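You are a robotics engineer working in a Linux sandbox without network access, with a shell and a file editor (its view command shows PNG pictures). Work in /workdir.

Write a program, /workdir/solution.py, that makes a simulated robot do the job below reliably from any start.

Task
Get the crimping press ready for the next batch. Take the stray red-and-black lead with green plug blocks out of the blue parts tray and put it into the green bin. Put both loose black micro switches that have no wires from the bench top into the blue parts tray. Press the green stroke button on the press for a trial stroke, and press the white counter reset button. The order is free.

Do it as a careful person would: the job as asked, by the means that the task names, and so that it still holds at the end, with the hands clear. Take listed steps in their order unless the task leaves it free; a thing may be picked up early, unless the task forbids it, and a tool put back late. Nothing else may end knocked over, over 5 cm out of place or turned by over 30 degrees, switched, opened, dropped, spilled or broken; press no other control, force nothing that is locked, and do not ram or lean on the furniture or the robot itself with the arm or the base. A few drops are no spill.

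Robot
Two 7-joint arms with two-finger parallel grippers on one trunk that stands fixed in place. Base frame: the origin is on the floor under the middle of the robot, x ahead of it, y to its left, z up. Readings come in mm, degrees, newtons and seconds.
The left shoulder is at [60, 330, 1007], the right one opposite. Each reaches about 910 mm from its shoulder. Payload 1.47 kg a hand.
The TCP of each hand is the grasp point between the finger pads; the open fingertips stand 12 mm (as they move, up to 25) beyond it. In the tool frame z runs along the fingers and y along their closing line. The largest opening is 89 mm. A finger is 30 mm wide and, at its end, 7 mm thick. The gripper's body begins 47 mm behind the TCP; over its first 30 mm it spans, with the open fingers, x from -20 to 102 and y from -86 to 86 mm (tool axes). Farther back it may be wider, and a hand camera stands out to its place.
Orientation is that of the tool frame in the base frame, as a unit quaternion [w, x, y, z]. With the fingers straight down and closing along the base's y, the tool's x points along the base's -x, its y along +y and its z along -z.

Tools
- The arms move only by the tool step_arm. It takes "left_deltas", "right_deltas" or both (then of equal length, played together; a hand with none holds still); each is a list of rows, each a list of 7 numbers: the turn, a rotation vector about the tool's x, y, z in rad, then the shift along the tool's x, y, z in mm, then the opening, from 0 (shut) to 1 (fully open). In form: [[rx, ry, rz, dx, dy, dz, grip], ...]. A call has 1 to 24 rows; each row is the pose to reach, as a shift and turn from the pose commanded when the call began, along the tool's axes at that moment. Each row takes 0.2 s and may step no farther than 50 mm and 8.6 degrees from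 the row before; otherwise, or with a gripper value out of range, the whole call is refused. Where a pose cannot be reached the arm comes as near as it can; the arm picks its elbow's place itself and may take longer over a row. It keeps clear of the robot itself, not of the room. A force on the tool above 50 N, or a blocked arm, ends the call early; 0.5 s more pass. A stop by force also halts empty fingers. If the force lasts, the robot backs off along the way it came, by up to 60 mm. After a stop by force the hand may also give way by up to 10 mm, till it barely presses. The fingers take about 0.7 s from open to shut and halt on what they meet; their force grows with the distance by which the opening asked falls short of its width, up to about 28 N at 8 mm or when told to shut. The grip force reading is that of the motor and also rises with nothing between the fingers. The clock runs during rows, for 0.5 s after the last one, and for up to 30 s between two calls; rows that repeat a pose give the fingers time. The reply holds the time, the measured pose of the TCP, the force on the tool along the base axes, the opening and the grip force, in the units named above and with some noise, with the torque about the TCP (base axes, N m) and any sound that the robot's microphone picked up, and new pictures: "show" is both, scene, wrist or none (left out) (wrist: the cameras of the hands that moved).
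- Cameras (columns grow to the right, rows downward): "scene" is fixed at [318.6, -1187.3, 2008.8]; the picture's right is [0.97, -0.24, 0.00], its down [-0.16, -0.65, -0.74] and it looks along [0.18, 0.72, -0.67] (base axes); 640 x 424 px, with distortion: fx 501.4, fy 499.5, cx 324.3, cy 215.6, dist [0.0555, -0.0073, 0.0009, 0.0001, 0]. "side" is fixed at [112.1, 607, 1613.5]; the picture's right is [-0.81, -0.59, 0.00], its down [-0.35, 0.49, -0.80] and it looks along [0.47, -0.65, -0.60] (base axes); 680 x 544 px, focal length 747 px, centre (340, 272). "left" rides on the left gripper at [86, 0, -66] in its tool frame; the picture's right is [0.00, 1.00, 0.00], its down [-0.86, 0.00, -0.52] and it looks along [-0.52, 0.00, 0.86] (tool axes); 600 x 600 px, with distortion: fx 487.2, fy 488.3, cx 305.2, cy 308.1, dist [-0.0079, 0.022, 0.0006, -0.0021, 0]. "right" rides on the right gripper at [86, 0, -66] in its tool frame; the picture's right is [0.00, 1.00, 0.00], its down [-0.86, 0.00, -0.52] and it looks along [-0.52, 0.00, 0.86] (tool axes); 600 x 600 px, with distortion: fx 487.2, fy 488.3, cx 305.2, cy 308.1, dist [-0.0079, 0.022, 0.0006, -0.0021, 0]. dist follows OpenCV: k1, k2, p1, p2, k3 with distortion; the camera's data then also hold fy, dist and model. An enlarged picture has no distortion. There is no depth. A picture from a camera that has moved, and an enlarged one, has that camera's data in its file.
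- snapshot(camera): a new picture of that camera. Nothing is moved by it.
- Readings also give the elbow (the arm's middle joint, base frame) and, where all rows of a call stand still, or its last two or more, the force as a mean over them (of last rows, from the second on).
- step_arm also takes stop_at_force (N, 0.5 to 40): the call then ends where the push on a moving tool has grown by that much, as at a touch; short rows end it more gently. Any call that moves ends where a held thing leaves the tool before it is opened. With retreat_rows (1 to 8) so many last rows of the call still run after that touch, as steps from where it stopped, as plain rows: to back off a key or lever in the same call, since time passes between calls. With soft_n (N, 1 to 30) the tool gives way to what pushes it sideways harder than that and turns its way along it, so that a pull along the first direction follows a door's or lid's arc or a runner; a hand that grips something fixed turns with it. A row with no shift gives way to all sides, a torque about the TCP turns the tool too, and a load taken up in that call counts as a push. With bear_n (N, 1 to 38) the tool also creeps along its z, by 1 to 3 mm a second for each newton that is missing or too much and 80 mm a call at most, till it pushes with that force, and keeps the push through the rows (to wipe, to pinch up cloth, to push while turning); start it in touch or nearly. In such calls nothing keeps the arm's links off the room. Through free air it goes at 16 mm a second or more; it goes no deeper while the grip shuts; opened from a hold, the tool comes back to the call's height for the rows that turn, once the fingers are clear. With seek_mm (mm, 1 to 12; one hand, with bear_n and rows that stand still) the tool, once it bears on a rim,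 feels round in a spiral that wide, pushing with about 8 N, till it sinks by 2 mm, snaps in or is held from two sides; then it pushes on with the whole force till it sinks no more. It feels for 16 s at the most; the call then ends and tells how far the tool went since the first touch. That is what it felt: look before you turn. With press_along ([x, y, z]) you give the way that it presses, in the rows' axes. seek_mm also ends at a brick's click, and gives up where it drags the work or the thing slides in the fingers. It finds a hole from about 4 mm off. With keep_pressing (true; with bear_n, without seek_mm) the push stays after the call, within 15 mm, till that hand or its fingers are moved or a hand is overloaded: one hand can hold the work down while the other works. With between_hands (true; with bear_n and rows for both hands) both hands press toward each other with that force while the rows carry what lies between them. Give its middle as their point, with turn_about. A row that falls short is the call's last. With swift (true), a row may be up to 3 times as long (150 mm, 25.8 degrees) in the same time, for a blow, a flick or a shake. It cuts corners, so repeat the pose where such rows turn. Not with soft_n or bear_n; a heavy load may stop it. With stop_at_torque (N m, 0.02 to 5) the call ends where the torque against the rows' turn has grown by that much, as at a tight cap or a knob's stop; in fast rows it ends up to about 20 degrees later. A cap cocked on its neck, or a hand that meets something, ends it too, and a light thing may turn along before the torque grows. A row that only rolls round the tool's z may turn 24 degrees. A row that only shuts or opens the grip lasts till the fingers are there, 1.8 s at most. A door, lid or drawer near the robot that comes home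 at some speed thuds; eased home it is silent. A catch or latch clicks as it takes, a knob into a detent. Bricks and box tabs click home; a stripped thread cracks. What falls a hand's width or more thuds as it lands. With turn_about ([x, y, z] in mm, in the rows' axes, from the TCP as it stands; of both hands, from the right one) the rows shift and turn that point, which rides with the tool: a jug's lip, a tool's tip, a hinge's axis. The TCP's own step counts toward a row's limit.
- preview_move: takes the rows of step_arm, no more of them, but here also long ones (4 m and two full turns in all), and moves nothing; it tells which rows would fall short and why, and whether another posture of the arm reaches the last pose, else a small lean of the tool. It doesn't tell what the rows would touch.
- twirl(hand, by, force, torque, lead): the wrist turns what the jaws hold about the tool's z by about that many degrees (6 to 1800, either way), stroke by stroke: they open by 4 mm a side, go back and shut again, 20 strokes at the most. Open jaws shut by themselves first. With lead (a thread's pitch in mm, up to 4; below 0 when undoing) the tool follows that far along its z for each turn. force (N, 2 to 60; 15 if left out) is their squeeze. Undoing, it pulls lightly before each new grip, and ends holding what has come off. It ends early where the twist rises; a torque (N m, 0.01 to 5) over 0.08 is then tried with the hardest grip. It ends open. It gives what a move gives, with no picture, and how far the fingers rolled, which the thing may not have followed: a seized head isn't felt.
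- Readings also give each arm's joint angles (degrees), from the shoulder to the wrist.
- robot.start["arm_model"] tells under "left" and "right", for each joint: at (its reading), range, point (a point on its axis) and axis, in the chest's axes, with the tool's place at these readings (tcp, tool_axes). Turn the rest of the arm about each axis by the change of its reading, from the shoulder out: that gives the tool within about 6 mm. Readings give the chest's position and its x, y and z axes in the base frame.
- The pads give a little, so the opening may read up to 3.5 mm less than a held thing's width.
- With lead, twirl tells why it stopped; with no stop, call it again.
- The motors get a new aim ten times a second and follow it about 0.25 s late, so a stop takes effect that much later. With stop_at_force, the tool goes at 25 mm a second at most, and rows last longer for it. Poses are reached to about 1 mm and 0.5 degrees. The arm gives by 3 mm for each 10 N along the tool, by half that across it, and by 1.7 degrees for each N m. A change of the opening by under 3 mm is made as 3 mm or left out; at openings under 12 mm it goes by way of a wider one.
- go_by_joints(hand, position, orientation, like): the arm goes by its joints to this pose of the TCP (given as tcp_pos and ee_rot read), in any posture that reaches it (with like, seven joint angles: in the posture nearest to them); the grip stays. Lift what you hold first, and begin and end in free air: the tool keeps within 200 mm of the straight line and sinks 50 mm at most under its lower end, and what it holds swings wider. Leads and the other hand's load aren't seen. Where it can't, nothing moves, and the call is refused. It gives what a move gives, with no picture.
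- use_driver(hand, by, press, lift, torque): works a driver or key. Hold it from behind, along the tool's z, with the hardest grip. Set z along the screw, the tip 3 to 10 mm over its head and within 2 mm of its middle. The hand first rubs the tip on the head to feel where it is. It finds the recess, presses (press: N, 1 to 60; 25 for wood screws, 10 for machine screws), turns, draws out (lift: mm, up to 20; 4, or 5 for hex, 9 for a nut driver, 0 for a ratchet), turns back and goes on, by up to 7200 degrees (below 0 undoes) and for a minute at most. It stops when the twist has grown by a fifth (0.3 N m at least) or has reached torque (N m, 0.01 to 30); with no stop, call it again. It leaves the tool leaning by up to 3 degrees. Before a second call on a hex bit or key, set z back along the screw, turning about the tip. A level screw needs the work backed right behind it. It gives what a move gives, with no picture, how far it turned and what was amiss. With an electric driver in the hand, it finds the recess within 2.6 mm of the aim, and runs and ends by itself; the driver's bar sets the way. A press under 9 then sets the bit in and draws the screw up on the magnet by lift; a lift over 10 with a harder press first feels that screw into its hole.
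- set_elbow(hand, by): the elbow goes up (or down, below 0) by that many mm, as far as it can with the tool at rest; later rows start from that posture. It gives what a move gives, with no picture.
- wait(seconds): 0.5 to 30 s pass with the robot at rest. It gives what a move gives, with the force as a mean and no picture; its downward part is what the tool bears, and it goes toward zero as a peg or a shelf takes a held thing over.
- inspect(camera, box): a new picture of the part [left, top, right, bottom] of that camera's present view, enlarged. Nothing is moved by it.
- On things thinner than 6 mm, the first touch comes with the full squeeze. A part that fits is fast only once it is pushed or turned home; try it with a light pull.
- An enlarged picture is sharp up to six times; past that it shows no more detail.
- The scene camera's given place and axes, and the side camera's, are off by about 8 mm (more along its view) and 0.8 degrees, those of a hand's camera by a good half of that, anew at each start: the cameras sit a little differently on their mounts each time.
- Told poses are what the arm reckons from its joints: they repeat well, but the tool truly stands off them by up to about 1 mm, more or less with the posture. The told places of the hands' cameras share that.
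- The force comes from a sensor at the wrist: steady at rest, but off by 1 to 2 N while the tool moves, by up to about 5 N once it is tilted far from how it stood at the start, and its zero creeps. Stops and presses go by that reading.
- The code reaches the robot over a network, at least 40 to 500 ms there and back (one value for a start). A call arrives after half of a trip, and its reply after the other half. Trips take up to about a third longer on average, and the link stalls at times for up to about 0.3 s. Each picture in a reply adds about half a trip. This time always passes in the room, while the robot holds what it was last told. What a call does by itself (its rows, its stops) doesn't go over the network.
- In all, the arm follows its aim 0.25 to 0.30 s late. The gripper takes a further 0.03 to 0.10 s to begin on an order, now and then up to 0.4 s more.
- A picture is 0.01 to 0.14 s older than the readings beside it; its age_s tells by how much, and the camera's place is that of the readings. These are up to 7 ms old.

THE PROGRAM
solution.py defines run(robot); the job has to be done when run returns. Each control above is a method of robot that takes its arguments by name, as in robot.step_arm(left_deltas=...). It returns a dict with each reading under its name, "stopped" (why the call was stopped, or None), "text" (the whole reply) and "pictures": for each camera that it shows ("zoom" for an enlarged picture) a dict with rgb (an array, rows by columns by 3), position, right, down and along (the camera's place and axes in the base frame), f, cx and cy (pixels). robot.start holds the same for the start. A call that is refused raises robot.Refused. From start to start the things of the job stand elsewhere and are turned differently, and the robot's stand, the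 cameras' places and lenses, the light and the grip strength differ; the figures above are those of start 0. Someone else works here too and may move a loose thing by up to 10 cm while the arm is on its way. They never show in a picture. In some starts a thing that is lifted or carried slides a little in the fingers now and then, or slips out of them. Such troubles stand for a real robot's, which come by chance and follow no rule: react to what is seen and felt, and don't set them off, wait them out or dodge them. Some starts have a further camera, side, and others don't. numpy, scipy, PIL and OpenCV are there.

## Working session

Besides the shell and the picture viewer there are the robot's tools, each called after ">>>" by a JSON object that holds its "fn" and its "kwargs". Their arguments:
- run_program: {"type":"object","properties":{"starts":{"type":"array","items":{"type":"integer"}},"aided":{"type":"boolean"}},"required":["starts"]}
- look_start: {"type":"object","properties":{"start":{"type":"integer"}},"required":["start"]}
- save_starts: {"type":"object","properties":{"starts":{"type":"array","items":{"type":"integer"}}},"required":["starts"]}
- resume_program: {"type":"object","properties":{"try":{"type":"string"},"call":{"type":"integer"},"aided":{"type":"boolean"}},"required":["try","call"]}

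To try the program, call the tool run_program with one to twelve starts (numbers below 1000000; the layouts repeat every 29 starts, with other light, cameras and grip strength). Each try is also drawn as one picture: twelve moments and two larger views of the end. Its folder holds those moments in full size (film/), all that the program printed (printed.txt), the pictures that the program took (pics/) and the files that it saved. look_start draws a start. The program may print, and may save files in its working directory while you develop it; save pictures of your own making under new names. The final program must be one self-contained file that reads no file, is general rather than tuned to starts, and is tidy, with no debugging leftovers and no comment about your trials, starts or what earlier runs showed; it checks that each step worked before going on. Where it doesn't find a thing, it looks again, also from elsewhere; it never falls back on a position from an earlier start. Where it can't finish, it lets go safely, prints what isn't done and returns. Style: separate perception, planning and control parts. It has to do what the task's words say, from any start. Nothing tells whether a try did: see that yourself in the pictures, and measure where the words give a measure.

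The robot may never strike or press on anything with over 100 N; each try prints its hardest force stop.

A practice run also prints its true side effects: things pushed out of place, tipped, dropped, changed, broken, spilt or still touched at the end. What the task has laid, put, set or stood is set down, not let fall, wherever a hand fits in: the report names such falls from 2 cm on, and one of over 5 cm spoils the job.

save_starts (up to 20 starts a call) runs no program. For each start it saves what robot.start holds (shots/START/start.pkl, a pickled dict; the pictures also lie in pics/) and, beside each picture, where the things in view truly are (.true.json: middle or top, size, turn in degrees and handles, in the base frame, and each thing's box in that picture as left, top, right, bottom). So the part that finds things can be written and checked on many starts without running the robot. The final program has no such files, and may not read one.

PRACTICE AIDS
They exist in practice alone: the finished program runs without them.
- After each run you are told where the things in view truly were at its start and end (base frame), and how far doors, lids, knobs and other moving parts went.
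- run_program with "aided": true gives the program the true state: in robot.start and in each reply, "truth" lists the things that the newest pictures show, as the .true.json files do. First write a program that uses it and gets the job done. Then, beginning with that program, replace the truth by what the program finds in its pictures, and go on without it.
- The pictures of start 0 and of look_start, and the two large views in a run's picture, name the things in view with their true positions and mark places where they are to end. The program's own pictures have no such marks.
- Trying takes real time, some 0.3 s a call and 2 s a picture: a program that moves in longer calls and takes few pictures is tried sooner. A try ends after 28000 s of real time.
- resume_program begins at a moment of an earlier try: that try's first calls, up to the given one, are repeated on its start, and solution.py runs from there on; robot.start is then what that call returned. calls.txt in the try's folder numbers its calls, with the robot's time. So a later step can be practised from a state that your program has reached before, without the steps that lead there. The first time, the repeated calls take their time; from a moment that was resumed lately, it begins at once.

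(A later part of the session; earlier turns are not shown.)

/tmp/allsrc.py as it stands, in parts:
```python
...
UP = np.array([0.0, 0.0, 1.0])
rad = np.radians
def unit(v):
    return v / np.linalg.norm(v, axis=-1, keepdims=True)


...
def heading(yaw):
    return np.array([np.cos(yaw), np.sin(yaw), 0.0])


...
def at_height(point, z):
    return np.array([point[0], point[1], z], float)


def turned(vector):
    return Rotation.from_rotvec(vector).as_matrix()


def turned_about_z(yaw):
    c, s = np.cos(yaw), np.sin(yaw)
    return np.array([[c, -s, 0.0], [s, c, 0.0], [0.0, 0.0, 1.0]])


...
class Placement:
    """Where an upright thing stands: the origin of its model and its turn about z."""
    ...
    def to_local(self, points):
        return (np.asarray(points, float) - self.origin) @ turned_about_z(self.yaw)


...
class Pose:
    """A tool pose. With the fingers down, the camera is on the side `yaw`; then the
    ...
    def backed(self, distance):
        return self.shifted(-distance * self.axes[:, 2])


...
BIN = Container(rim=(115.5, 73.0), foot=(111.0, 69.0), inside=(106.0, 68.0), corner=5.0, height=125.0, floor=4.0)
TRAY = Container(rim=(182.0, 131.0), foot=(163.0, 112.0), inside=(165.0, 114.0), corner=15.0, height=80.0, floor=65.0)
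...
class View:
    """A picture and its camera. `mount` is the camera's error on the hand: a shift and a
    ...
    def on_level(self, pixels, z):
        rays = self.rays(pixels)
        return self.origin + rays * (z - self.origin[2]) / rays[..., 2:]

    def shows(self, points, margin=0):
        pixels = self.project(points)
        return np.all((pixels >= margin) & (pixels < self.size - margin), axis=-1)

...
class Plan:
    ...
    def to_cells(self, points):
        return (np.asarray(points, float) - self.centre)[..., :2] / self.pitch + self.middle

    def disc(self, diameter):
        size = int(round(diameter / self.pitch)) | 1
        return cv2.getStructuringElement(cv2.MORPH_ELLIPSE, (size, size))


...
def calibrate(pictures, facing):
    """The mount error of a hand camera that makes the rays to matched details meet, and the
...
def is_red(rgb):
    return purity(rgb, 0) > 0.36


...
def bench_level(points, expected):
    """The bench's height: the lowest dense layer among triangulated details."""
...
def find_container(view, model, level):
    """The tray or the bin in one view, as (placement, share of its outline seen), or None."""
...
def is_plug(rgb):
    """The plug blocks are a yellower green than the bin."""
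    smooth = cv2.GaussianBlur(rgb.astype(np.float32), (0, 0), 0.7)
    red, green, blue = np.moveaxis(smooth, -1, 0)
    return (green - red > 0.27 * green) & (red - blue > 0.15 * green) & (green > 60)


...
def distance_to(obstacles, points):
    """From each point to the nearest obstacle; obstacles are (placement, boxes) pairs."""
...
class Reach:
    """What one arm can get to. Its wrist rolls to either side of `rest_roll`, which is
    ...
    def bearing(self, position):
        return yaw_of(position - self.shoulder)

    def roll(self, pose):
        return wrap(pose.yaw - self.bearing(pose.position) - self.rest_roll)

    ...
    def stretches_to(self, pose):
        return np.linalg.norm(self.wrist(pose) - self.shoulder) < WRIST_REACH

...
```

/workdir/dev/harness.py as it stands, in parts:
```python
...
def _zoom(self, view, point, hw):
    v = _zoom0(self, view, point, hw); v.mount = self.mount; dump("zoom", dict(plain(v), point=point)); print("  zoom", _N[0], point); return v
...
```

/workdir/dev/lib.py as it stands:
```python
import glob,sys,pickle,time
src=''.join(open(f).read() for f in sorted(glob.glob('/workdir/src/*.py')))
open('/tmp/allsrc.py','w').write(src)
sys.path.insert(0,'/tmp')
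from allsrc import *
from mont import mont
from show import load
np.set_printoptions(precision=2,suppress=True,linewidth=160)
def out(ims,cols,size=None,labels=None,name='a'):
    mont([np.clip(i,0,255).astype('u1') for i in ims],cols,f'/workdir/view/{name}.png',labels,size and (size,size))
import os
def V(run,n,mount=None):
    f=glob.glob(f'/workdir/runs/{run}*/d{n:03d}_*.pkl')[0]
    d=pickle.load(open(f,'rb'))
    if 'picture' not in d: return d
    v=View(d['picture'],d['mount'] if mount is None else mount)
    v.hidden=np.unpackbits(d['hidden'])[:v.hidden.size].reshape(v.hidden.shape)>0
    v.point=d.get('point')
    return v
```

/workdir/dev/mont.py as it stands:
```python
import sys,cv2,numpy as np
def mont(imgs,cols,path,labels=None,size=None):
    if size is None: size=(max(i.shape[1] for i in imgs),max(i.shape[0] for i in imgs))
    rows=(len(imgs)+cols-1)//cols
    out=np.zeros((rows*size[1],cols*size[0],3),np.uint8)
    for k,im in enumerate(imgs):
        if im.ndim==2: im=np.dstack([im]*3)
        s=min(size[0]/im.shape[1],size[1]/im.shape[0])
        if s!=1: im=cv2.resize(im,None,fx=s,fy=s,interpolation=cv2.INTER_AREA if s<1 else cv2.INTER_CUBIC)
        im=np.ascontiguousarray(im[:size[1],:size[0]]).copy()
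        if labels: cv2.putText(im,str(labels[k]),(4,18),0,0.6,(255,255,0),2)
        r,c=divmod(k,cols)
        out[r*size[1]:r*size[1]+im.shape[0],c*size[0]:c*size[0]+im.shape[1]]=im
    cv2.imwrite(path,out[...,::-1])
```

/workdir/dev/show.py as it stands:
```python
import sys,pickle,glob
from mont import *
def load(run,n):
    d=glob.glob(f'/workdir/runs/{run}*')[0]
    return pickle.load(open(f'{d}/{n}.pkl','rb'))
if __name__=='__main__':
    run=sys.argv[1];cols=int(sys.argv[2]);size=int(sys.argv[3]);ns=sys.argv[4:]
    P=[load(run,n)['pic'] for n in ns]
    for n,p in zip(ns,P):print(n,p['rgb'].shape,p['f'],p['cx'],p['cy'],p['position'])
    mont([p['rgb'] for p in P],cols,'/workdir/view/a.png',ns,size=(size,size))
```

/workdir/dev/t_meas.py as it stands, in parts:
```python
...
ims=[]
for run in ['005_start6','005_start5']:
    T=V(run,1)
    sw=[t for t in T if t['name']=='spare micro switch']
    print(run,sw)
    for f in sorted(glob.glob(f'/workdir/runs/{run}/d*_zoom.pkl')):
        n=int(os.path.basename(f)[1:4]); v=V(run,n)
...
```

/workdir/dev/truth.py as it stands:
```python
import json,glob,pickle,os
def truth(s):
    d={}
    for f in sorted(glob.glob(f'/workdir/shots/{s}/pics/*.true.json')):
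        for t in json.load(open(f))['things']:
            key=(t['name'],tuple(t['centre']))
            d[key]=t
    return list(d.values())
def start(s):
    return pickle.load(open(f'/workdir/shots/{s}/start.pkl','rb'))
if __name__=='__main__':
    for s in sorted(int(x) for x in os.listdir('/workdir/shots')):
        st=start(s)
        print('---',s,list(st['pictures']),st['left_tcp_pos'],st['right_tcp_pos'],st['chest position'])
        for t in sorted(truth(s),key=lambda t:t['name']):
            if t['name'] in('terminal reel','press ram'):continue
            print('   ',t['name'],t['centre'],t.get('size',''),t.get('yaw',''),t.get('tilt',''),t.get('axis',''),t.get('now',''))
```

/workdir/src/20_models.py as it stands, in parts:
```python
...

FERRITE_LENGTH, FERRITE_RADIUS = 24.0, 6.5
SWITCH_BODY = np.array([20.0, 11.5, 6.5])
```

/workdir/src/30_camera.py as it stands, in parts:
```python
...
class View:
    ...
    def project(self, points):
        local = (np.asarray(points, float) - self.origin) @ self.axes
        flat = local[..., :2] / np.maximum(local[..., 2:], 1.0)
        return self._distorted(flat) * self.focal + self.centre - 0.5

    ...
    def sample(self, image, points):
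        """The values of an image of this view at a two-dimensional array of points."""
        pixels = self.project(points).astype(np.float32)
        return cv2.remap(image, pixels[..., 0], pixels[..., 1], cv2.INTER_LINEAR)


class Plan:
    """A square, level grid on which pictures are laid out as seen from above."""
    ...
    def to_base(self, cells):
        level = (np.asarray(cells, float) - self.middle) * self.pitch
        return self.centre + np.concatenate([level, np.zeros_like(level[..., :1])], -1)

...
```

View /workdir/view/a.png

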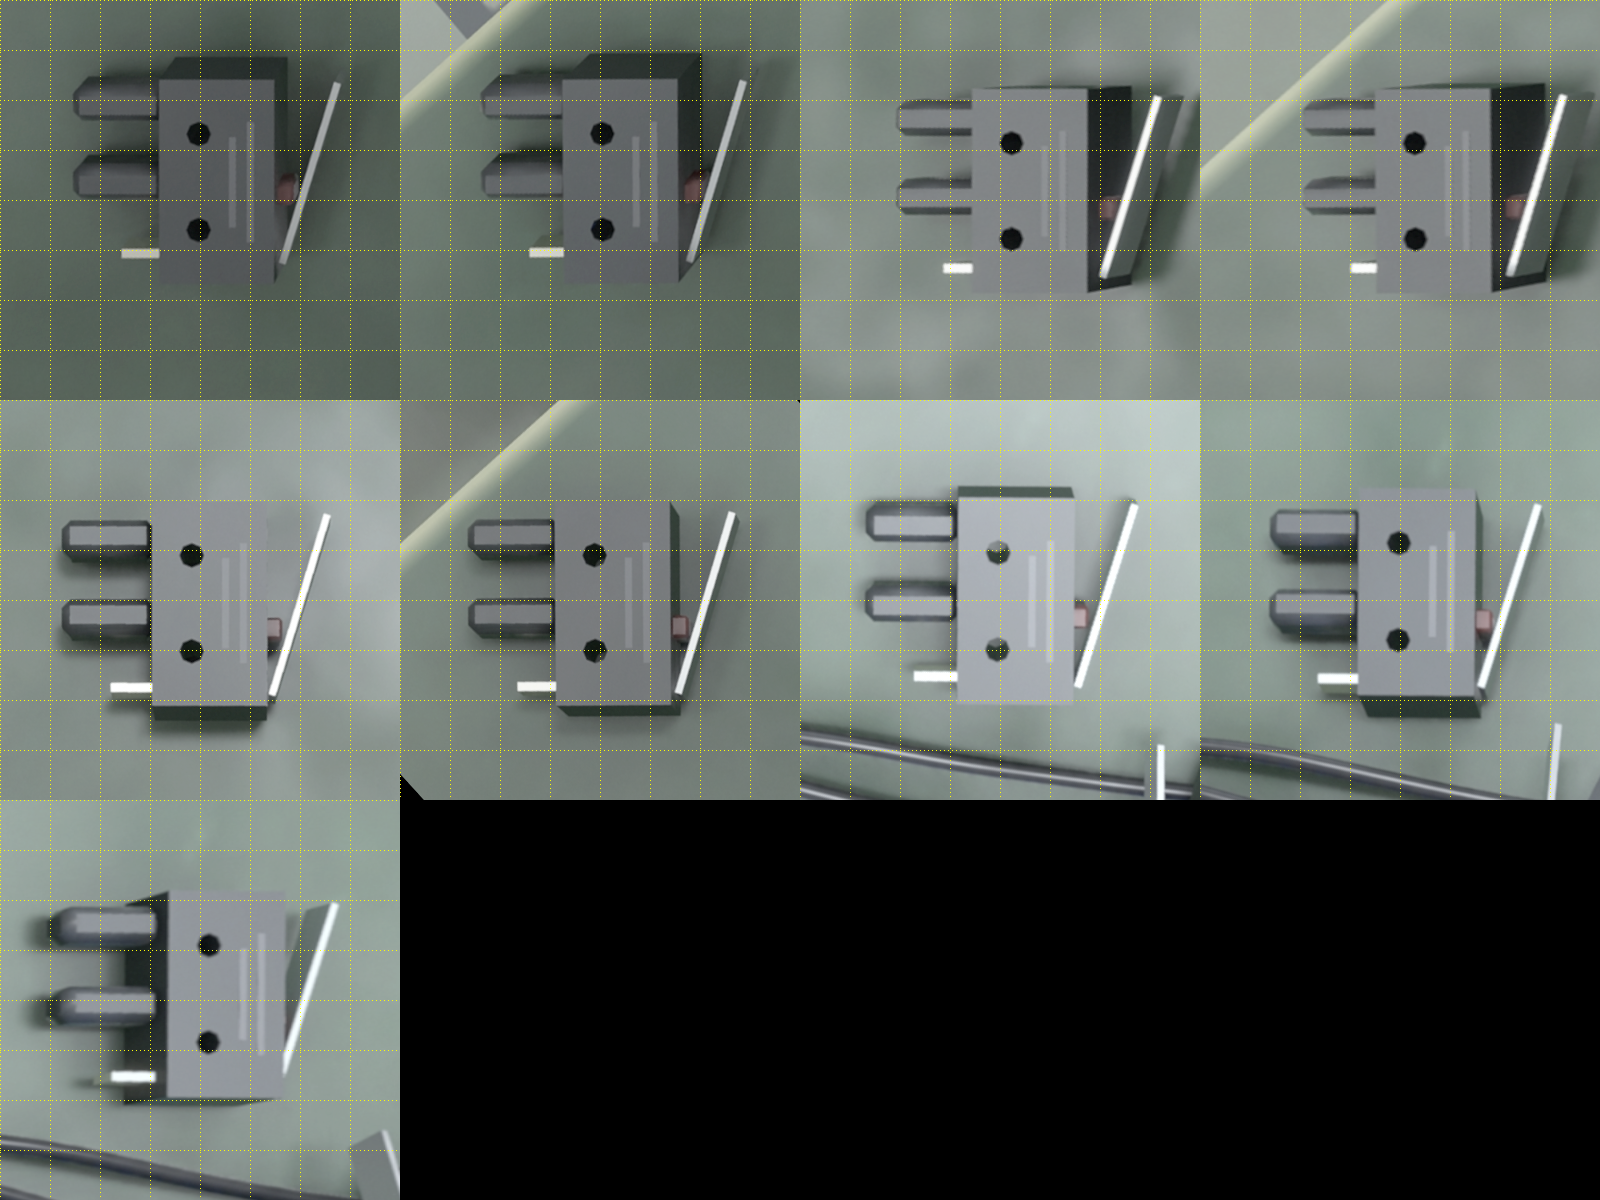

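```bash
cd /workdir && python3 - <<'EOF'
s=open('src/20_models.py').read()
s=s[:s.index('FERRITE_LENGTH')]
s+='''FERRITE_LENGTH, FERRITE_RADIUS = 24.0, 6.5

# A micro switch has its origin in the body, x toward the lever and y along the body.
SWITCH_BODY = np.array([11.5, 20.3, 6.5])
SWITCH_HOLES, HOLE_RADIUS = ((-1.85, 4.8), (-1.85, -4.8)), 1.15
SLEEVE_TIPS = np.array([(-14.7, 7.4, 0.0), (-14.7, -0.7, 0.0)])
SWITCH_PARTS = (                     # middle, size, turn about z, brightness
    ((0.0, 0.0, 0.0), SWITCH_BODY, 0.0, 130),
    ((-10.2, 7.4, 0.0), (9.0, 3.0, 3.8), 0.0, 60),
    ((-10.2, -0.7, 0.0), (9.0, 3.0, 3.8), 0.0, 60),
    ((-7.8, -8.0, 0.0), (4.1, 0.9, 3.5), 0.0, 255),
    ((9.05, 0.15, 0.0), (0.8, 18.9, 4.0), rad(-17.3), 255))
SWITCH_RESTS = [turned([angle, 0.0, 0.0]) for angle in rad([0, 180, 90, -90])]


'''
open('src/20_models.py','w').write(s)
EOF
cat > src/50_switches.py <<'EOF'
# ======================================================================================
# Perception: micro switches
# ======================================================================================

def edge_field(rgb, pitch):
    """The edges of an image as two channels: the cosine and sine of twice their direction,
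    scaled by how sharp they are. Grey against green counts as much as dark against bright."""
    logs = np.log(rgb.astype(np.float32) + 15)
    tint = logs[..., 1] - (logs[..., 0] + logs[..., 2]) / 2
    doubled, energy = 0, 0.16 ** 2
    for channel, gain, blur in ((logs.mean(-1), 1.0, 0.6), (tint, 2.2, 1.0)):
        smooth = cv2.GaussianBlur(channel, (0, 0), blur)
        dx, dy = (cv2.Sobel(smooth, cv2.CV_32F, *order, scale=gain / (8 * pitch)) for order in ((1, 0), (0, 1)))
        doubled, energy = doubled + np.dstack([dx * dx - dy * dy, 2 * dx * dy]), energy + dx * dx + dy * dy
    return doubled / energy[..., None]


@lru_cache(maxsize=None)
def switch_faces():
    """The model's faces as (corners, normal, brightness, holes)."""
    faces = []
    angles = np.linspace(0, 2 * np.pi, 12, endpoint=False)
    ring = HOLE_RADIUS * np.column_stack([np.cos(angles), np.sin(angles), 0 * angles])
    for (middle, size, yaw, brightness), axis, side in product(SWITCH_PARTS, range(3), (1, -1)):
        square = np.roll([(side, 1, 1), (side, 1, -1), (side, -1, -1), (side, -1, 1)], axis, axis=1)
        outline = Placement(np.array(middle), yaw).to_base(square * np.array(size) / 2)
        holes = [ring + [*hole, outline[0, 2]] for hole in SWITCH_HOLES if size is SWITCH_BODY and axis == 2]
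        faces.append((outline, side * turned_about_z(yaw)[:, axis], brightness, holes))
    return faces


def drawn_switch(axes, sight, pitch):
    """The edges of a switch with the given axes, as laid out on a level plan through its middle
    from the direction `sight`."""
    fine, half = 3, int(19 / pitch)
    image = np.full((fine * (2 * half + 1),) * 2 + (3,), (85, 110, 85), np.uint8)
    flatten = axes.T @ np.array([[1.0, 0.0], [0.0, 1.0], -sight[:2] / sight[2]]) * fine / pitch
    toward = sight @ axes

    def fill(outline, brightness):
        cells = np.round(16 * (outline @ flatten + (len(image) - 1) / 2)).astype(np.int32)
        cv2.fillConvexPoly(image, cells, (brightness,) * 3, shift=4)

    facing = [face for face in switch_faces() if face[1] @ toward > 0]
    for outline, normal, brightness, holes in sorted(facing, key=lambda face: np.max(face[0] @ axes[2])):
        fill(outline, brightness * (0.4 + 0.6 * abs(normal @ axes[2])))
        for hole in holes:
            fill(hole, 10)
    return edge_field(cv2.resize(image, None, fx=1 / fine, fy=1 / fine, interpolation=cv2.INTER_AREA), pitch)


@dataclass
class Switch:
    centre: np.ndarray
    axes: np.ndarray
    likeness: float
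    wiring: float = 1.0


def resting_height(axes):
    return np.abs(axes[2]) @ SWITCH_BODY / 2


def match_switches(view, spot, reach, poses):
    """For each of the model's poses, its best match within `reach` of a spot on the bench."""
    pitch, fields = 0.4, {}
    for axes in poses:
        height = round(resting_height(axes))
        if height not in fields:
            plan = Plan(spot + height * UP, reach + 19, pitch)
            fields[height] = plan, edge_field(view.laid_out(plan), pitch)
        plan, edges = fields[height]
        model = drawn_switch(axes, unit(view.origin - plan.centre), pitch)
        scores = cv2.matchTemplate(edges, model, cv2.TM_CCORR) / np.sum(model * model)
        _, best, _, cell = cv2.minMaxLoc(scores)
        yield Switch(plan.to_base(np.add(cell, len(model) // 2)), axes, best)


EOF
python3 - <<'EOF'
s=open('/workdir/src/30_camera.py').read()
s=s.replace('''        return cv2.remap(image, pixels[..., 0], pixels[..., 1], cv2.INTER_LINEAR)
''','''        return cv2.remap(image, pixels[..., 0], pixels[..., 1], cv2.INTER_LINEAR, borderMode=cv2.BORDER_REPLICATE)

    def laid_out(self, plan):
        """The picture on a plan, smoothed as far as the plan is coarser."""
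        pixels_per_cell = self.focal[0] * plan.pitch / np.linalg.norm(plan.centre - self.origin)
        return self.sample(cv2.GaussianBlur(self.rgb.astype(np.float32), (0, 0), 0.4 * pixels_per_cell), plan.points)
''')
open('/workdir/src/30_camera.py','w').write(s)
EOF
cd dev && cat > t_sw.py <<'EOF'
from lib import *
def fieldim(f):
    a=np.arctan2(f[...,1],f[...,0]); m=np.hypot(f[...,0],f[...,1])
    return cv2.cvtColor(np.dstack([(a%(2*np.pi))/np.pi*90,0*m+255,m*255]).astype('u1'),cv2.COLOR_HSV2RGB)
def draw(v,s,col=(255,0,0),im=None):
    im=v.rgb.copy() if im is None else im
    for o,n,b,h in switch_faces():
        if (s.axes@n)@(v.origin-s.centre)>0:
            for p in [o]+h: cv2.polylines(im,[np.round(v.project(p@s.axes.T+s.centre)).astype(np.int32)],True,col,1)
    return im
if __name__=='__main__':
    poses=[turned_about_z(y)@r for r in SWITCH_RESTS for y in rad(np.arange(0,360,6))]
    ims=[];lab=[]
    for run,ns in [('005_start7',[21,25,26,30]),('005_start6',[21,26,31]),('005_start5',[23,27,31])]:
        for n in ns:
            v=V(run,n); t=time.time()
            r=list(match_switches(v,at_height(v.point,750),10,poses))
            sc=np.array([s.likeness for s in r]).reshape(4,-1)
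            b=max(r,key=lambda s:s.likeness)
            print(run,n,sc.max(1),b.centre-v.point,time.time()-t)
            pl=Plan(b.centre,19,0.4)
            ims+=[draw(v,b),np.hstack([fieldim(edge_field(v.laid_out(pl),0.4)),fieldim(np.pad(drawn_switch(b.axes,unit(v.origin-b.centre),0.4),((1,1),(1,1),(0,0))))])]
    ims=[cv2.resize(i,(600,300),interpolation=cv2.INTER_NEAREST) if i.shape[1]<300 else cv2.resize(i,(300,300)) for i in ims]
    rows=[np.hstack(ims[k:k+4]) for k in range(0,20,4)]
    cv2.imwrite('/workdir/view/a.png',np.vstack(rows)[...,::-1])
EOF
python3 t_sw.py
```

```text
005_start7 21 [0.54 0.37 0.29 0.26] [ 1.2 -1.6 -2. ] 0.6718847751617432
005_start7 25 [0.6  0.36 0.29 0.27] [-4.  -3.2 -2. ] 0.6754505634307861
005_start7 26 [0.59 0.42 0.22 0.27] [-2. -8.  0.] 0.6772103309631348
005_start7 30 [0.61 0.4  0.43 0.38] [-2.   2.8 -2. ] 0.6815063953399658
005_start6 21 [0.65 0.43 0.27 0.25] [-0.4  2.4  0. ] 0.6658504009246826
005_start6 26 [0.69 0.5  0.27 0.26] [1.2 2.8 0. ] 0.6785309314727783
005_start6 31 [0.69 0.42 0.35 0.27] [0.8 0.4 0. ] 0.6685221195220947
005_start5 23 [0.75 0.42 0.3  0.35] [0.  1.6 0. ] 0.6740460395812988
005_start5 27 [0.77 0.51 0.37 0.26] [-0.8  1.6  0. ] 0.6855618953704834
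005_start5 31 [0.73 0.41 0.3  0.27] [-0.8  2.8  0. ] 0.6795914173126221
```

View /workdir/view/a.png

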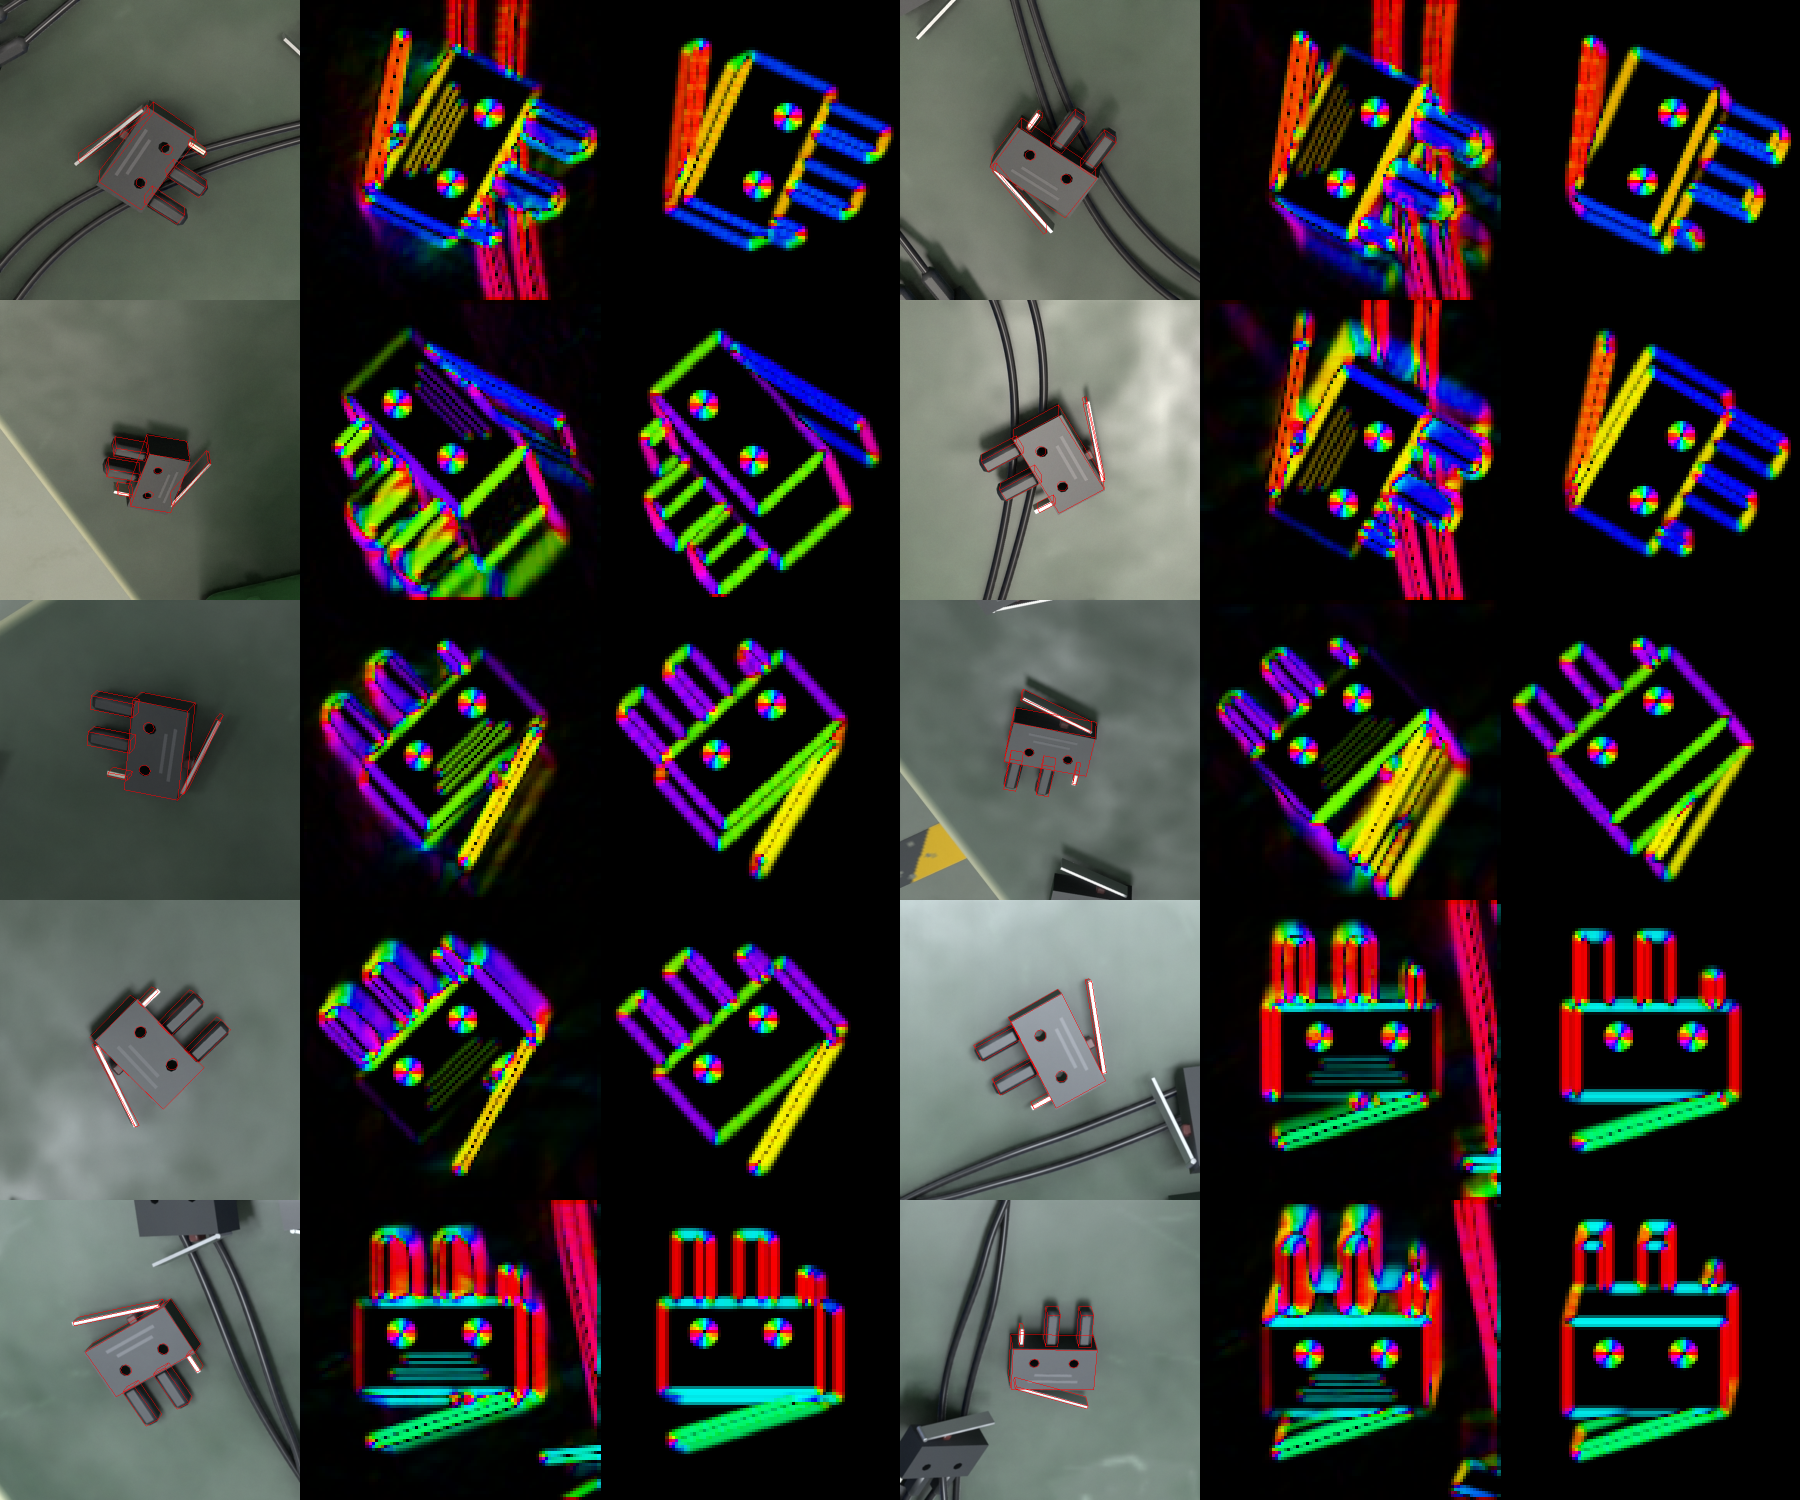

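```bash
cd /workdir/dev && cat > t_cal.py <<'EOF'
from lib import *
poses=[turned_about_z(y)@r for r in SWITCH_RESTS[:1] for y in rad(np.arange(0,360,3))]
for run in ['005_start7','005_start6','005_start5']:
    T=V(run,1); sw=[t for t in T if t['name']=='spare micro switch']
    cal=[V(run,int(os.path.basename(f)[1:4])) for f in glob.glob(f'/workdir/runs/{run}/d*_cal.pkl')][0]
    obs=[]
    for f in sorted(glob.glob(f'/workdir/runs/{run}/d*_zoom.pkl')):
        v=V(run,int(os.path.basename(f)[1:4]))
        for t in sw:
            if np.linalg.norm(v.point-t['centre'])<1:
                b=max(match_switches(v,at_height(v.point,750),10,poses),key=lambda s:s.likeness)
                top=b.centre+3.25*UP
                true=np.array(t['centre'])+1.2*heading(rad(t['yaw'])); true[2]=756.5+(1.5 if t['tilt'] else 0)
                obs.append((v.picture,v.project(top),true))
    looks=[V(run,int(os.path.basename(f)[1:4])).picture for f in sorted(glob.glob(f'/workdir/runs/{run}/d*_look_right.pkl'))]
    def report(name,m,lev):
        e=np.array([(View(p,m).on_level(px,true[2]-750+lev)-true)[:2] for p,px,true in obs])
        print(' ',name,m*[1,1,1,57,57,57],'level %.1f'%lev,'err',np.round(np.linalg.norm(e,axis=1),1),e.mean(0))
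    print(run,len(looks),cal['press'])
    report('none',np.zeros(6),750)
    report('cal7',cal['mount'],cal['level'])
    m,pts=calibrate(looks,-UP); report(f'all {len(pts)}',m,bench_level(pts,750))
    print('   hist',np.histogram(pts[:,2],np.arange(740,770,1.5))[0])
    sp=np.array([4,4,4,.007,.007,.007])
    r=optimize.least_squares(lambda x:np.r_[np.ravel([(View(p,x*sp).on_level(px,true[2])-true)[:2] for p,px,true in obs])/0.6,x],np.zeros(6))
    report('truth',r.x*sp,750)
EOF
python3 t_cal.py
```

```text
005_start7 12 (array([ 611.09,  147.03, 1124.29]), np.float64(0.04628703705933823))
  none [0. 0. 0. 0. 0. 0.] level 750.0 err [1.1 0.7 6.3 2.1] [-0.75 -1.36]
  cal7 [-0.46  1.56  2.26 -0.09 -0.12 -0.02] level 755.8 err [0.5 1.  0.7 0.9] [-0.73 -0.02]
  all 1116 [-0.37  0.57  3.75 -0.08 -0.14 -0.03] level 753.9 err [0.9 0.9 0.4 0.9] [-0.73  0.08]
   hist [  1   1   0   0   3   4   7  19  73  79  70  62 103 109  83  46  32  16   4]
  truth [-0.6   1.38  5.54  0.3  -0.09 -0.06] level 750.0 err [0.6 0.9 0.2 1. ] [-0.63  0.06]
005_start6 12 (array([ 559.2 ,  148.32, 1128.18]), np.float64(0.06338459679403097))
  none [0. 0. 0. 0. 0. 0.] level 750.0 err [ 9.4  9.5 10.4 11.   8.9  8.5] [-1.38  1.62]
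  cal7 [ 2.89  5.78  2.62 -0.19  0.22  0.06] level 748.6 err [1.3 1.5 0.9 1.1 0.4 0.3] [-0.29  0.67]
  all 966 [ 2.67  6.24  3.14 -0.12  0.25  0.04] level 747.6 err [0.7 0.8 0.6 0.5 0.3 0.4] [-0.35  0.41]
   hist [  3   3   5  23  76 109  54  66 100 119  59  19  10   9   3   2   2   1   1]
  truth [ 3.22  6.66  0.85 -0.22  0.16 -0.2 ] level 750.0 err [0.2 0.1 0.4 0.1 0.1 0.1] [-0.05  0.02]
005_start5 10 (array([ 609.24,  398.85, 1127.75]), np.float64(0.05180134455793084))
  none [0. 0. 0. 0. 0. 0.] level 750.0 err [7.3 6.5 8.7] [1.04 0.18]
  cal7 [-1.17 -5.54 -3.52  0.15  0.03 -0.36] level 750.5 err [0.4 0.7 1.3] [-0.45  0.65]
  all 741 [-1.34 -6.07 -3.09  0.13  0.05 -0.37] level 749.7 err [0.6 0.9 1.2] [-0.54  0.71]
   hist [  1   2   4   4  13  41 126 105  49  72  80  91  35  11   5  11   8   2   1]
  truth [-0.88 -4.98 -0.24  0.32 -0.02 -0.26] level 750.0 err [0.2 0.2 0.1] [0.11 0.06]
```

```bash
cd /workdir
ls runs/004_start0 runs/003_start8 | tr '\n' ' '; cat dev/show.py; cd dev && cat > t_fe.py <<'EOF'
from lib import *
from t_sw import fieldim
ims=[]
for run in ['005_start7','005_start6']:
    T=V(run,1); t=[t for t in T if t['name'].startswith('ferr')][0]
    cal=[V(run,int(os.path.basename(f)[1:4])) for f in glob.glob(f'/workdir/runs/{run}/d*_cal.pkl')][0]
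    for f in sorted(glob.glob(f'/workdir/runs/{run}/d*_zoom.pkl')):
        n=int(os.path.basename(f)[1:4]); v=V(run,n)
        if np.linalg.norm(v.point-t['centre'])<1:
            pl=Placement(at_height(t['centre'],822+cal['level']-750),rad(t['yaw']))
            g=np.arange(-30,30,0.15); x,y=np.meshgrid(g,-g)
            im=v.sample(v.rgb,pl.to_base(np.stack([x,y,0*x],-1))).copy()
            g=np.arange(-30,30,0.4); x,y=np.meshgrid(g,-g)
            e=fieldim(edge_field(v.sample(v.rgb,pl.to_base(np.stack([x,y,0*x],-1))),0.4))
            im=(255*(im/255)**0.7).astype('u1')
            for k in range(0,400,67):
                im[k,::4]=(255,255,0); im[::4,k]=(255,255,0)
            ims+=[im,e]; print(n,pl.to_local(v.origin))
out(ims,4,400)
EOF
python3 t_fe.py
```

```text
runs/003_start8: after0.pkl after1.pkl bin.pkl calls.txt film film.png lead.pkl leadz.pkl near0.pkl near1.pkl panel0.pkl panel1.pkl panel1z.pkl pics printed.txt scene1.pkl solution.py sw0.pkl sw0z.pkl sw1.pkl sw1z.pkl top0.pkl top1.pkl top1z.pkl top1zz.pkl  runs/004_start0: bin0.pkl bin1.pkl bin2.pkl bin2s.pkl bin3.pkl binv0.pkl binv1.pkl binv2.pkl calls.txt film film.png g0_100.pkl g0_18.pkl g0_40.pkl g90_100.pkl g90_18.pkl g90_40.pkl hang.pkl hangr.pkl lead0.pkl lead1.pkl lead2.pkl lead3.pkl lead4.pkl pics printed.txt solution.py sv0.pkl sv1.pkl sv2.pkl sv3.pkl sv4.pkl sv5.pkl sv6.pkl import sys,pickle,glob
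from mont import *
def load(run,n):
    d=glob.glob(f'/workdir/runs/{run}*')[0]
    return pickle.load(open(f'{d}/{n}.pkl','rb'))
if __name__=='__main__':
    run=sys.argv[1];cols=int(sys.argv[2]);size=int(sys.argv[3]);ns=sys.argv[4:]
    P=[load(run,n)['pic'] for n in ns]
    for n,p in zip(ns,P):print(n,p['rgb'].shape,p['f'],p['cx'],p['cy'],p['position'])
    mont([p['rgb'] for p in P],cols,'/workdir/view/a.png',ns,size=(size,size))
32 [  73.35 -137.63  248.72]
34 [-89.55  35.47 200.25]
34 [-56.94 -91.05 240.94]
36 [-102.51   32.    239.74]
```

View /workdir/view/a.png

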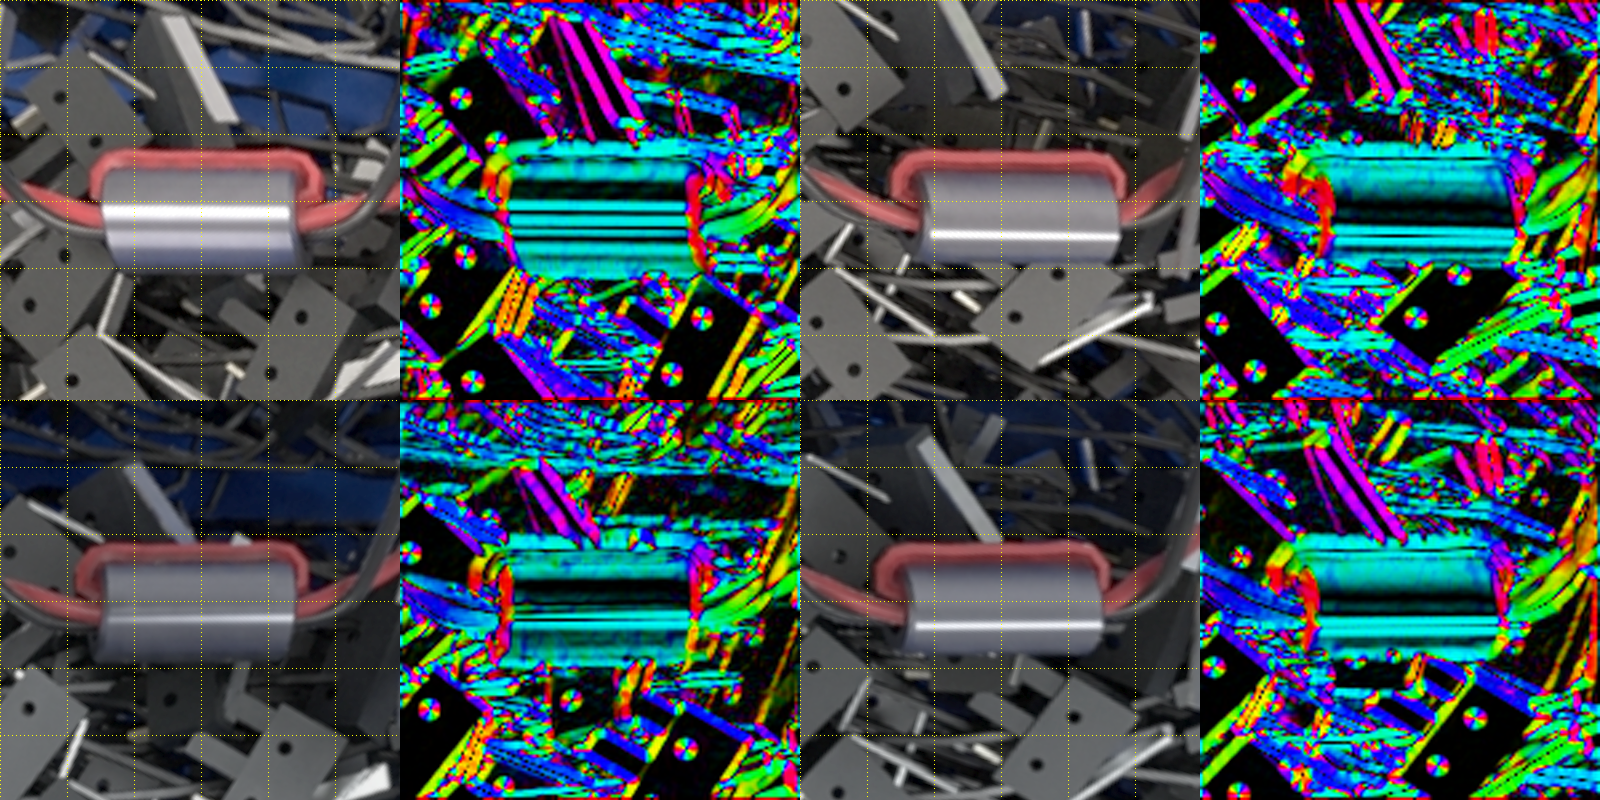

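```bash
cd /workdir/dev && cat > t_reach.py <<'EOF'
from lib import *
from truth import truth,start
for s in range(29):
    T=truth(s); st=start(s)
    sh=np.array(st['arm_model']['right']['point'][0])@np.array(st['chest axes'])+st['chest position']
    R=Reach(sh,0.0)
    g=lambda n:[t for t in T if t['name'].startswith(n)]
    def need(p,dz):
        p=np.array(p,float); b=R.bearing(p)
        for l in range(45):
            if R.stretches_to(Pose(at_height(p,dz),b,rad(l)*heading(b)).backed(24)): return l
    f=g('ferr'); b=g('parts bin'); tr=g('parts tray'); sw=g('spare')
    txt=''
    if f: txt+=f"fer {f[0]['centre'][:2]} y{f[0]['yaw']:.0f} brg{np.degrees(R.bearing(np.array(f[0]['centre']))):.0f} lean{need(f[0]['centre'],817)}/{need(f[0]['centre'],920)}"
    if b: txt+=f" | bin {b[0]['centre'][:2]} y{b[0]['yaw']:.0f} lean{need(b[0]['centre'],756)}/{need(b[0]['centre'],930)} r{np.linalg.norm((b[0]['centre']-sh)[:2]):.0f}"
    obs=[(Placement(at_height(x[0]['centre'],750),rad(x[0]['yaw']+o)),m.solid) for x,o,m in ((b,90,BIN),(tr,0,TRAY)) if x]
    for t in sw: txt+=f" | sw r{np.linalg.norm((t['centre']-sh)[:2]):.0f} l{need(t['centre'],752)} d{[int(distance_to([o],np.array([t['centre']]))[0]) for o in obs]}"
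    print(s,txt)
EOF
python3 t_reach.py
```

```text
0 fer [728.0, -62.0] y-76 brg22 lean2/6 | bin [544.0, -489.0] y-53 lean0/0 r509 | sw r420 l0 d[112, 191] | sw r617 l0 d[99, 60]
1 fer [723.0, -20.0] y-70 brg25 lean5/9 | bin [528.0, -431.0] y-10 lean0/0 r479 | sw r545 l0 d[257, 100] | sw r481 l0 d[87, 132]
2 fer [724.0, -115.0] y-72 brg18 lean0/2 | bin [463.0, -450.0] y-179 lean0/0 r421 | sw r451 l0 d[148, 148] | sw r634 l0 d[151, 114]
3 fer [724.0, -19.0] y-69 brg25 lean5/9 | bin [513.0, -557.0] y-162 lean0/0 r507 | sw r542 l0 d[98, 155] | sw r492 l0 d[87, 176]
4 fer [689.0, -61.0] y-73 brg23 lean0/0 | bin [516.0, -402.0] y7 lean0/0 r462 | sw r371 l0 d[102, 190] | sw r343 l0 d[38, 211]
5 fer [724.0, 130.0] y-70 brg35 lean21/25 | bin [536.0, -391.0] y-29 lean0/0 r480 | sw r638 l0 d[433, 162] | sw r496 l0 d[58, 192]
6 fer [674.0, -115.0] y-74 brg19 lean0/0 | bin [484.0, -512.0] y77 lean0/0 r462 | sw r347 l0 d[194, 203] | sw r317 l0 d[147, 231]
7 fer [717.0, -121.0] y-68 brg18 lean0/0 | bin [515.0, -506.0] y78 lean0/0 r488 | sw r478 l0 d[274, 125] | sw r371 l0 d[49, 236]
8 fer [669.0, -19.0] y-73 brg27 lean0/0 | bin [452.0, -551.0] y-59 lean0/0 r450 | sw r430 l0 d[335, 164] | sw r499 l0 d[437, 136]
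9 fer [668.0, -70.0] y-66 brg23 lean0/0 | bin [446.0, -437.0] y-90 lean0/0 r401 | sw r352 l0 d[199, 219] | sw r350 l0 d[60, 210]
10 fer [722.0, -69.0] y-71 brg22 lean0/5 | bin [509.0, -517.0] y64 lean0/0 r486 | sw r536 l0 d[149, 92] | sw r406 l0 d[193, 203]
11 fer [719.0, -70.0] y-72 brg22 lean0/4 | bin [523.0, -570.0] y174 lean0/0 r521 | sw r375 l0 d[161, 233] | sw r610 l0 d[192, 30]
12 fer [688.0, -56.0] y-83 brg24 lean0/0 | bin [529.0, -599.0] y-170 lean0/0 r541 | sw r438 l0 d[284, 119] | sw r563 l0 d[91, 142]
13 fer [769.0, -120.0] y-70 brg17 lean6/10 | bin [604.0, -660.0] y8 lean0/0 r636 | sw r507 l0 d[79, 235] | sw r500 l0 d[150, 183]
14 fer [724.0, -69.0] y-71 brg21 lean1/5 | bin [527.0, -433.0] y-31 lean0/0 r478 | sw r490 l0 d[40, 118] | sw r434 l0 d[223, 201]
15 fer [771.0, -69.0] y-71 brg20 lean10/14 | bin [567.0, -381.0] y90 lean0/0 r510 | sw r490 l0 d[105, 165] | sw r464 l0 d[60, 190]
16 fer [720.0, 130.0] y-73 brg35 lean21/24 | bin [525.0, -363.0] y-172 lean0/0 r466 | sw r442 l0 d[45, 238] | sw r475 l0 d[224, 225]
17 fer [778.0, -64.0] y-76 brg20 lean12/16 | bin [573.0, -563.0] y-169 lean0/0 r564 | sw r567 l0 d[157, 90] | sw r646 l0 d[161, 49]
18 fer [719.0, -20.0] y-66 brg25 lean4/8 | bin [566.0, -452.0] y-177 lean0/0 r520 | sw r371 l0 d[104, 241] | sw r578 l0 d[63, 75]
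19 fer [725.0, -65.0] y-74 brg22 lean1/6 | bin [537.0, -531.0] y-70 lean0/0 r518 | sw r417 l0 d[276, 194] | sw r428 l0 d[348, 199]
20 fer [723.0, -68.0] y-71 brg22 lean1/5 | bin [504.0, -624.0] y-91 lean0/0 r533 | sw r454 l0 d[481, 190] | sw r552 l0 d[232, 87]
21 fer [720.0, -20.0] y-71 brg25 lean4/8 | bin [536.0, -588.0] y-126 lean0/0 r541 | sw r619 l0 d[271, 65] | sw r445 l0 d[386, 207]
22 fer [725.0, -25.0] y-71 brg25 lean5/9 | bin [545.0, -435.0] y-112 lean0/0 r496 | sw r513 l0 d[269, 137] | sw r389 l0 d[121, 231]
23 fer [670.0, -69.0] y-70 brg23 lean0/0 | bin [494.0, -599.0] y-102 lean0/0 r511 | sw r319 l0 d[182, 244] | sw r405 l0 d[344, 162]
24 fer [724.0, 31.0] y-69 brg29 lean10/14 | bin [479.0, -336.0] y-164 lean0/0 r419 | sw r415 l0 d[59, 221] | sw r558 l0 d[68, 156]
25 fer [736.0, -70.0] y-68 brg21 lean3/7 | bin [541.0, -556.0] y78 lean0/0 r532 | sw r432 l0 d[293, 180] | sw r597 l0 d[192, 62]
26 fer [774.0, -117.0] y-72 brg17 lean7/11 | bin [534.0, -540.0] y-178 lean0/0 r518 | sw r453 l0 d[66, 210] | sw r432 l0 d[170, 214]
27 fer [732.0, -60.0] y-78 brg22 lean3/7 | bin [539.0, -555.0] y179 lean0/0 r529 | sw r454 l0 d[352, 182] | sw r392 l0 d[106, 227]
28 fer [720.0, -69.0] y-72 brg22 lean0/4 | bin [516.0, -427.0] y27 lean0/0 r466 | sw r373 l0 d[84, 233] | sw r439 l0 d[96, 168]
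```

```bash
cd /workdir && python3 - <<'EOF'
s=open('src/50_switches.py').read()
s+='''def silhouette(view, placement, model, margin):
    """Where a container hides the picture."""
    mask = np.zeros(view.rgb.shape[:2], np.uint8)
    outline = model.outline + margin * np.sign(model.outline)
    pixels = np.clip(view.project(placement.to_base(outline)), -5000, 5000)
    cv2.fillConvexPoly(mask, cv2.convexHull(np.round(pixels).astype(np.int32)), 1)
    return mask > 0


def busy_spots(views, centre, containers):
    """Spots on the bench that have about a switch's worth of edges in all views that show them.
    Those that lie alone and have no colour come first."""
    plan = Plan(centre + 3 * UP, 460, 1.0)
    window = plan.disc(21).astype(np.float32)
    window /= window.sum()
    busy, coloured = np.full(plan.points.shape[:2], np.inf, np.float32), 0
    for view in views:
        hidden = np.any([view.hidden] + [silhouette(view, *container, 3.0) for container in containers], axis=0)
        seen = (view.shows(plan.points, 3) & (view.sample(hidden.astype(np.uint8), plan.points) == 0)).astype(np.float32)
        rgb = view.laid_out(plan)
        edges = np.linalg.norm(edge_field(rgb, 0.6), axis=-1)
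        share = cv2.filter2D(seen, -1, window)
        busy = np.where(share > 0.85, np.minimum(busy, cv2.filter2D(edges * seen, -1, window)), busy)
        coloured = np.maximum(coloured, cv2.filter2D((is_red(rgb) | is_plug(rgb)) * seen, -1, window))
    busy[np.isinf(busy)] = 0
    busy = cv2.GaussianBlur(busy, (0, 0), 2.0)
    return plan, busy, coloured


'''
open('src/50_switches.py','w').write(s)
EOF
cd dev && cat > t_busy.py <<'EOF'
from lib import *
def survey(run):
    cal=[(int(os.path.basename(f)[1:4])) for f in glob.glob(f'/workdir/runs/{run}/d*_cal.pkl')][0]
    c=V(run,cal)
    vs=[V(run,int(os.path.basename(f)[1:4]),c['mount']) for f in sorted(glob.glob(f'/workdir/runs/{run}/d*_look_right.pkl')) if int(os.path.basename(f)[1:4])<cal]
    return vs,c
if __name__=='__main__':
  ims=[]
  for run in ['005_start7','005_start6','005_start5']:
    vs,c=survey(run); T=V(run,1)
    cont=[]
    for m in (TRAY,BIN):
        f=max([x for v in vs if (x:=find_container(v,m,c['level']))],key=lambda x:x[1]); cont.append((f[0],m))
        t=[t for t in T if t['name']==('parts tray' if m is TRAY else 'parts bin')][0]
        print(run,f[0].origin[:2]-t['centre'][:2],(np.degrees(f[0].yaw)-t['yaw']+45)%90-45,f[1])
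    t0=time.time()
    plan,busy,col=busy_spots(vs,at_height(c['press'][0]+[-50,-520,0],c['level']),cont); print(time.time()-t0)
    im=np.dstack([busy*400,busy*400*(1-np.clip(col*10,0,1)),busy*400*(busy>0.25)]).clip(0,255).astype('u1').copy()
    for t in T:
        if t['name'].startswith('spare'):
            p=plan.to_cells(t['centre']).astype(int); cv2.circle(im,tuple(map(int,p)),25,(0,255,0),1); print('  sw',busy[p[1],p[0]])
    ims.append(im[:,150:750])
  cv2.imwrite('/workdir/view/a.png',np.hstack(ims)[...,::-1])
EOF
python3 t_busy.py
```

```text
005_start7 [ 0.62 -3.93] -0.16517296709486118 0.5555555555555556
005_start7 [-2.16  0.41] 0.6124522044281377 1.0
2.4646031856536865
  sw 0.37926495
  sw 0.30075213
005_start6 [ 0.04 -2.92] -0.6459489325902439 0.5555555555555556
005_start6 [ 0.16 -2.5 ] 0.44652423226902727 1.0
2.292888641357422
  sw 0.31860563
  sw 0.30405766
005_start5 [ 0.54 -3.94] -0.10228823419896571 0.5555555555555556
005_start5 [-0.41 -1.87] 0.31419832458601604 1.0
2.2896463871002197
  sw 0.19750015
  sw 0.28069973
```

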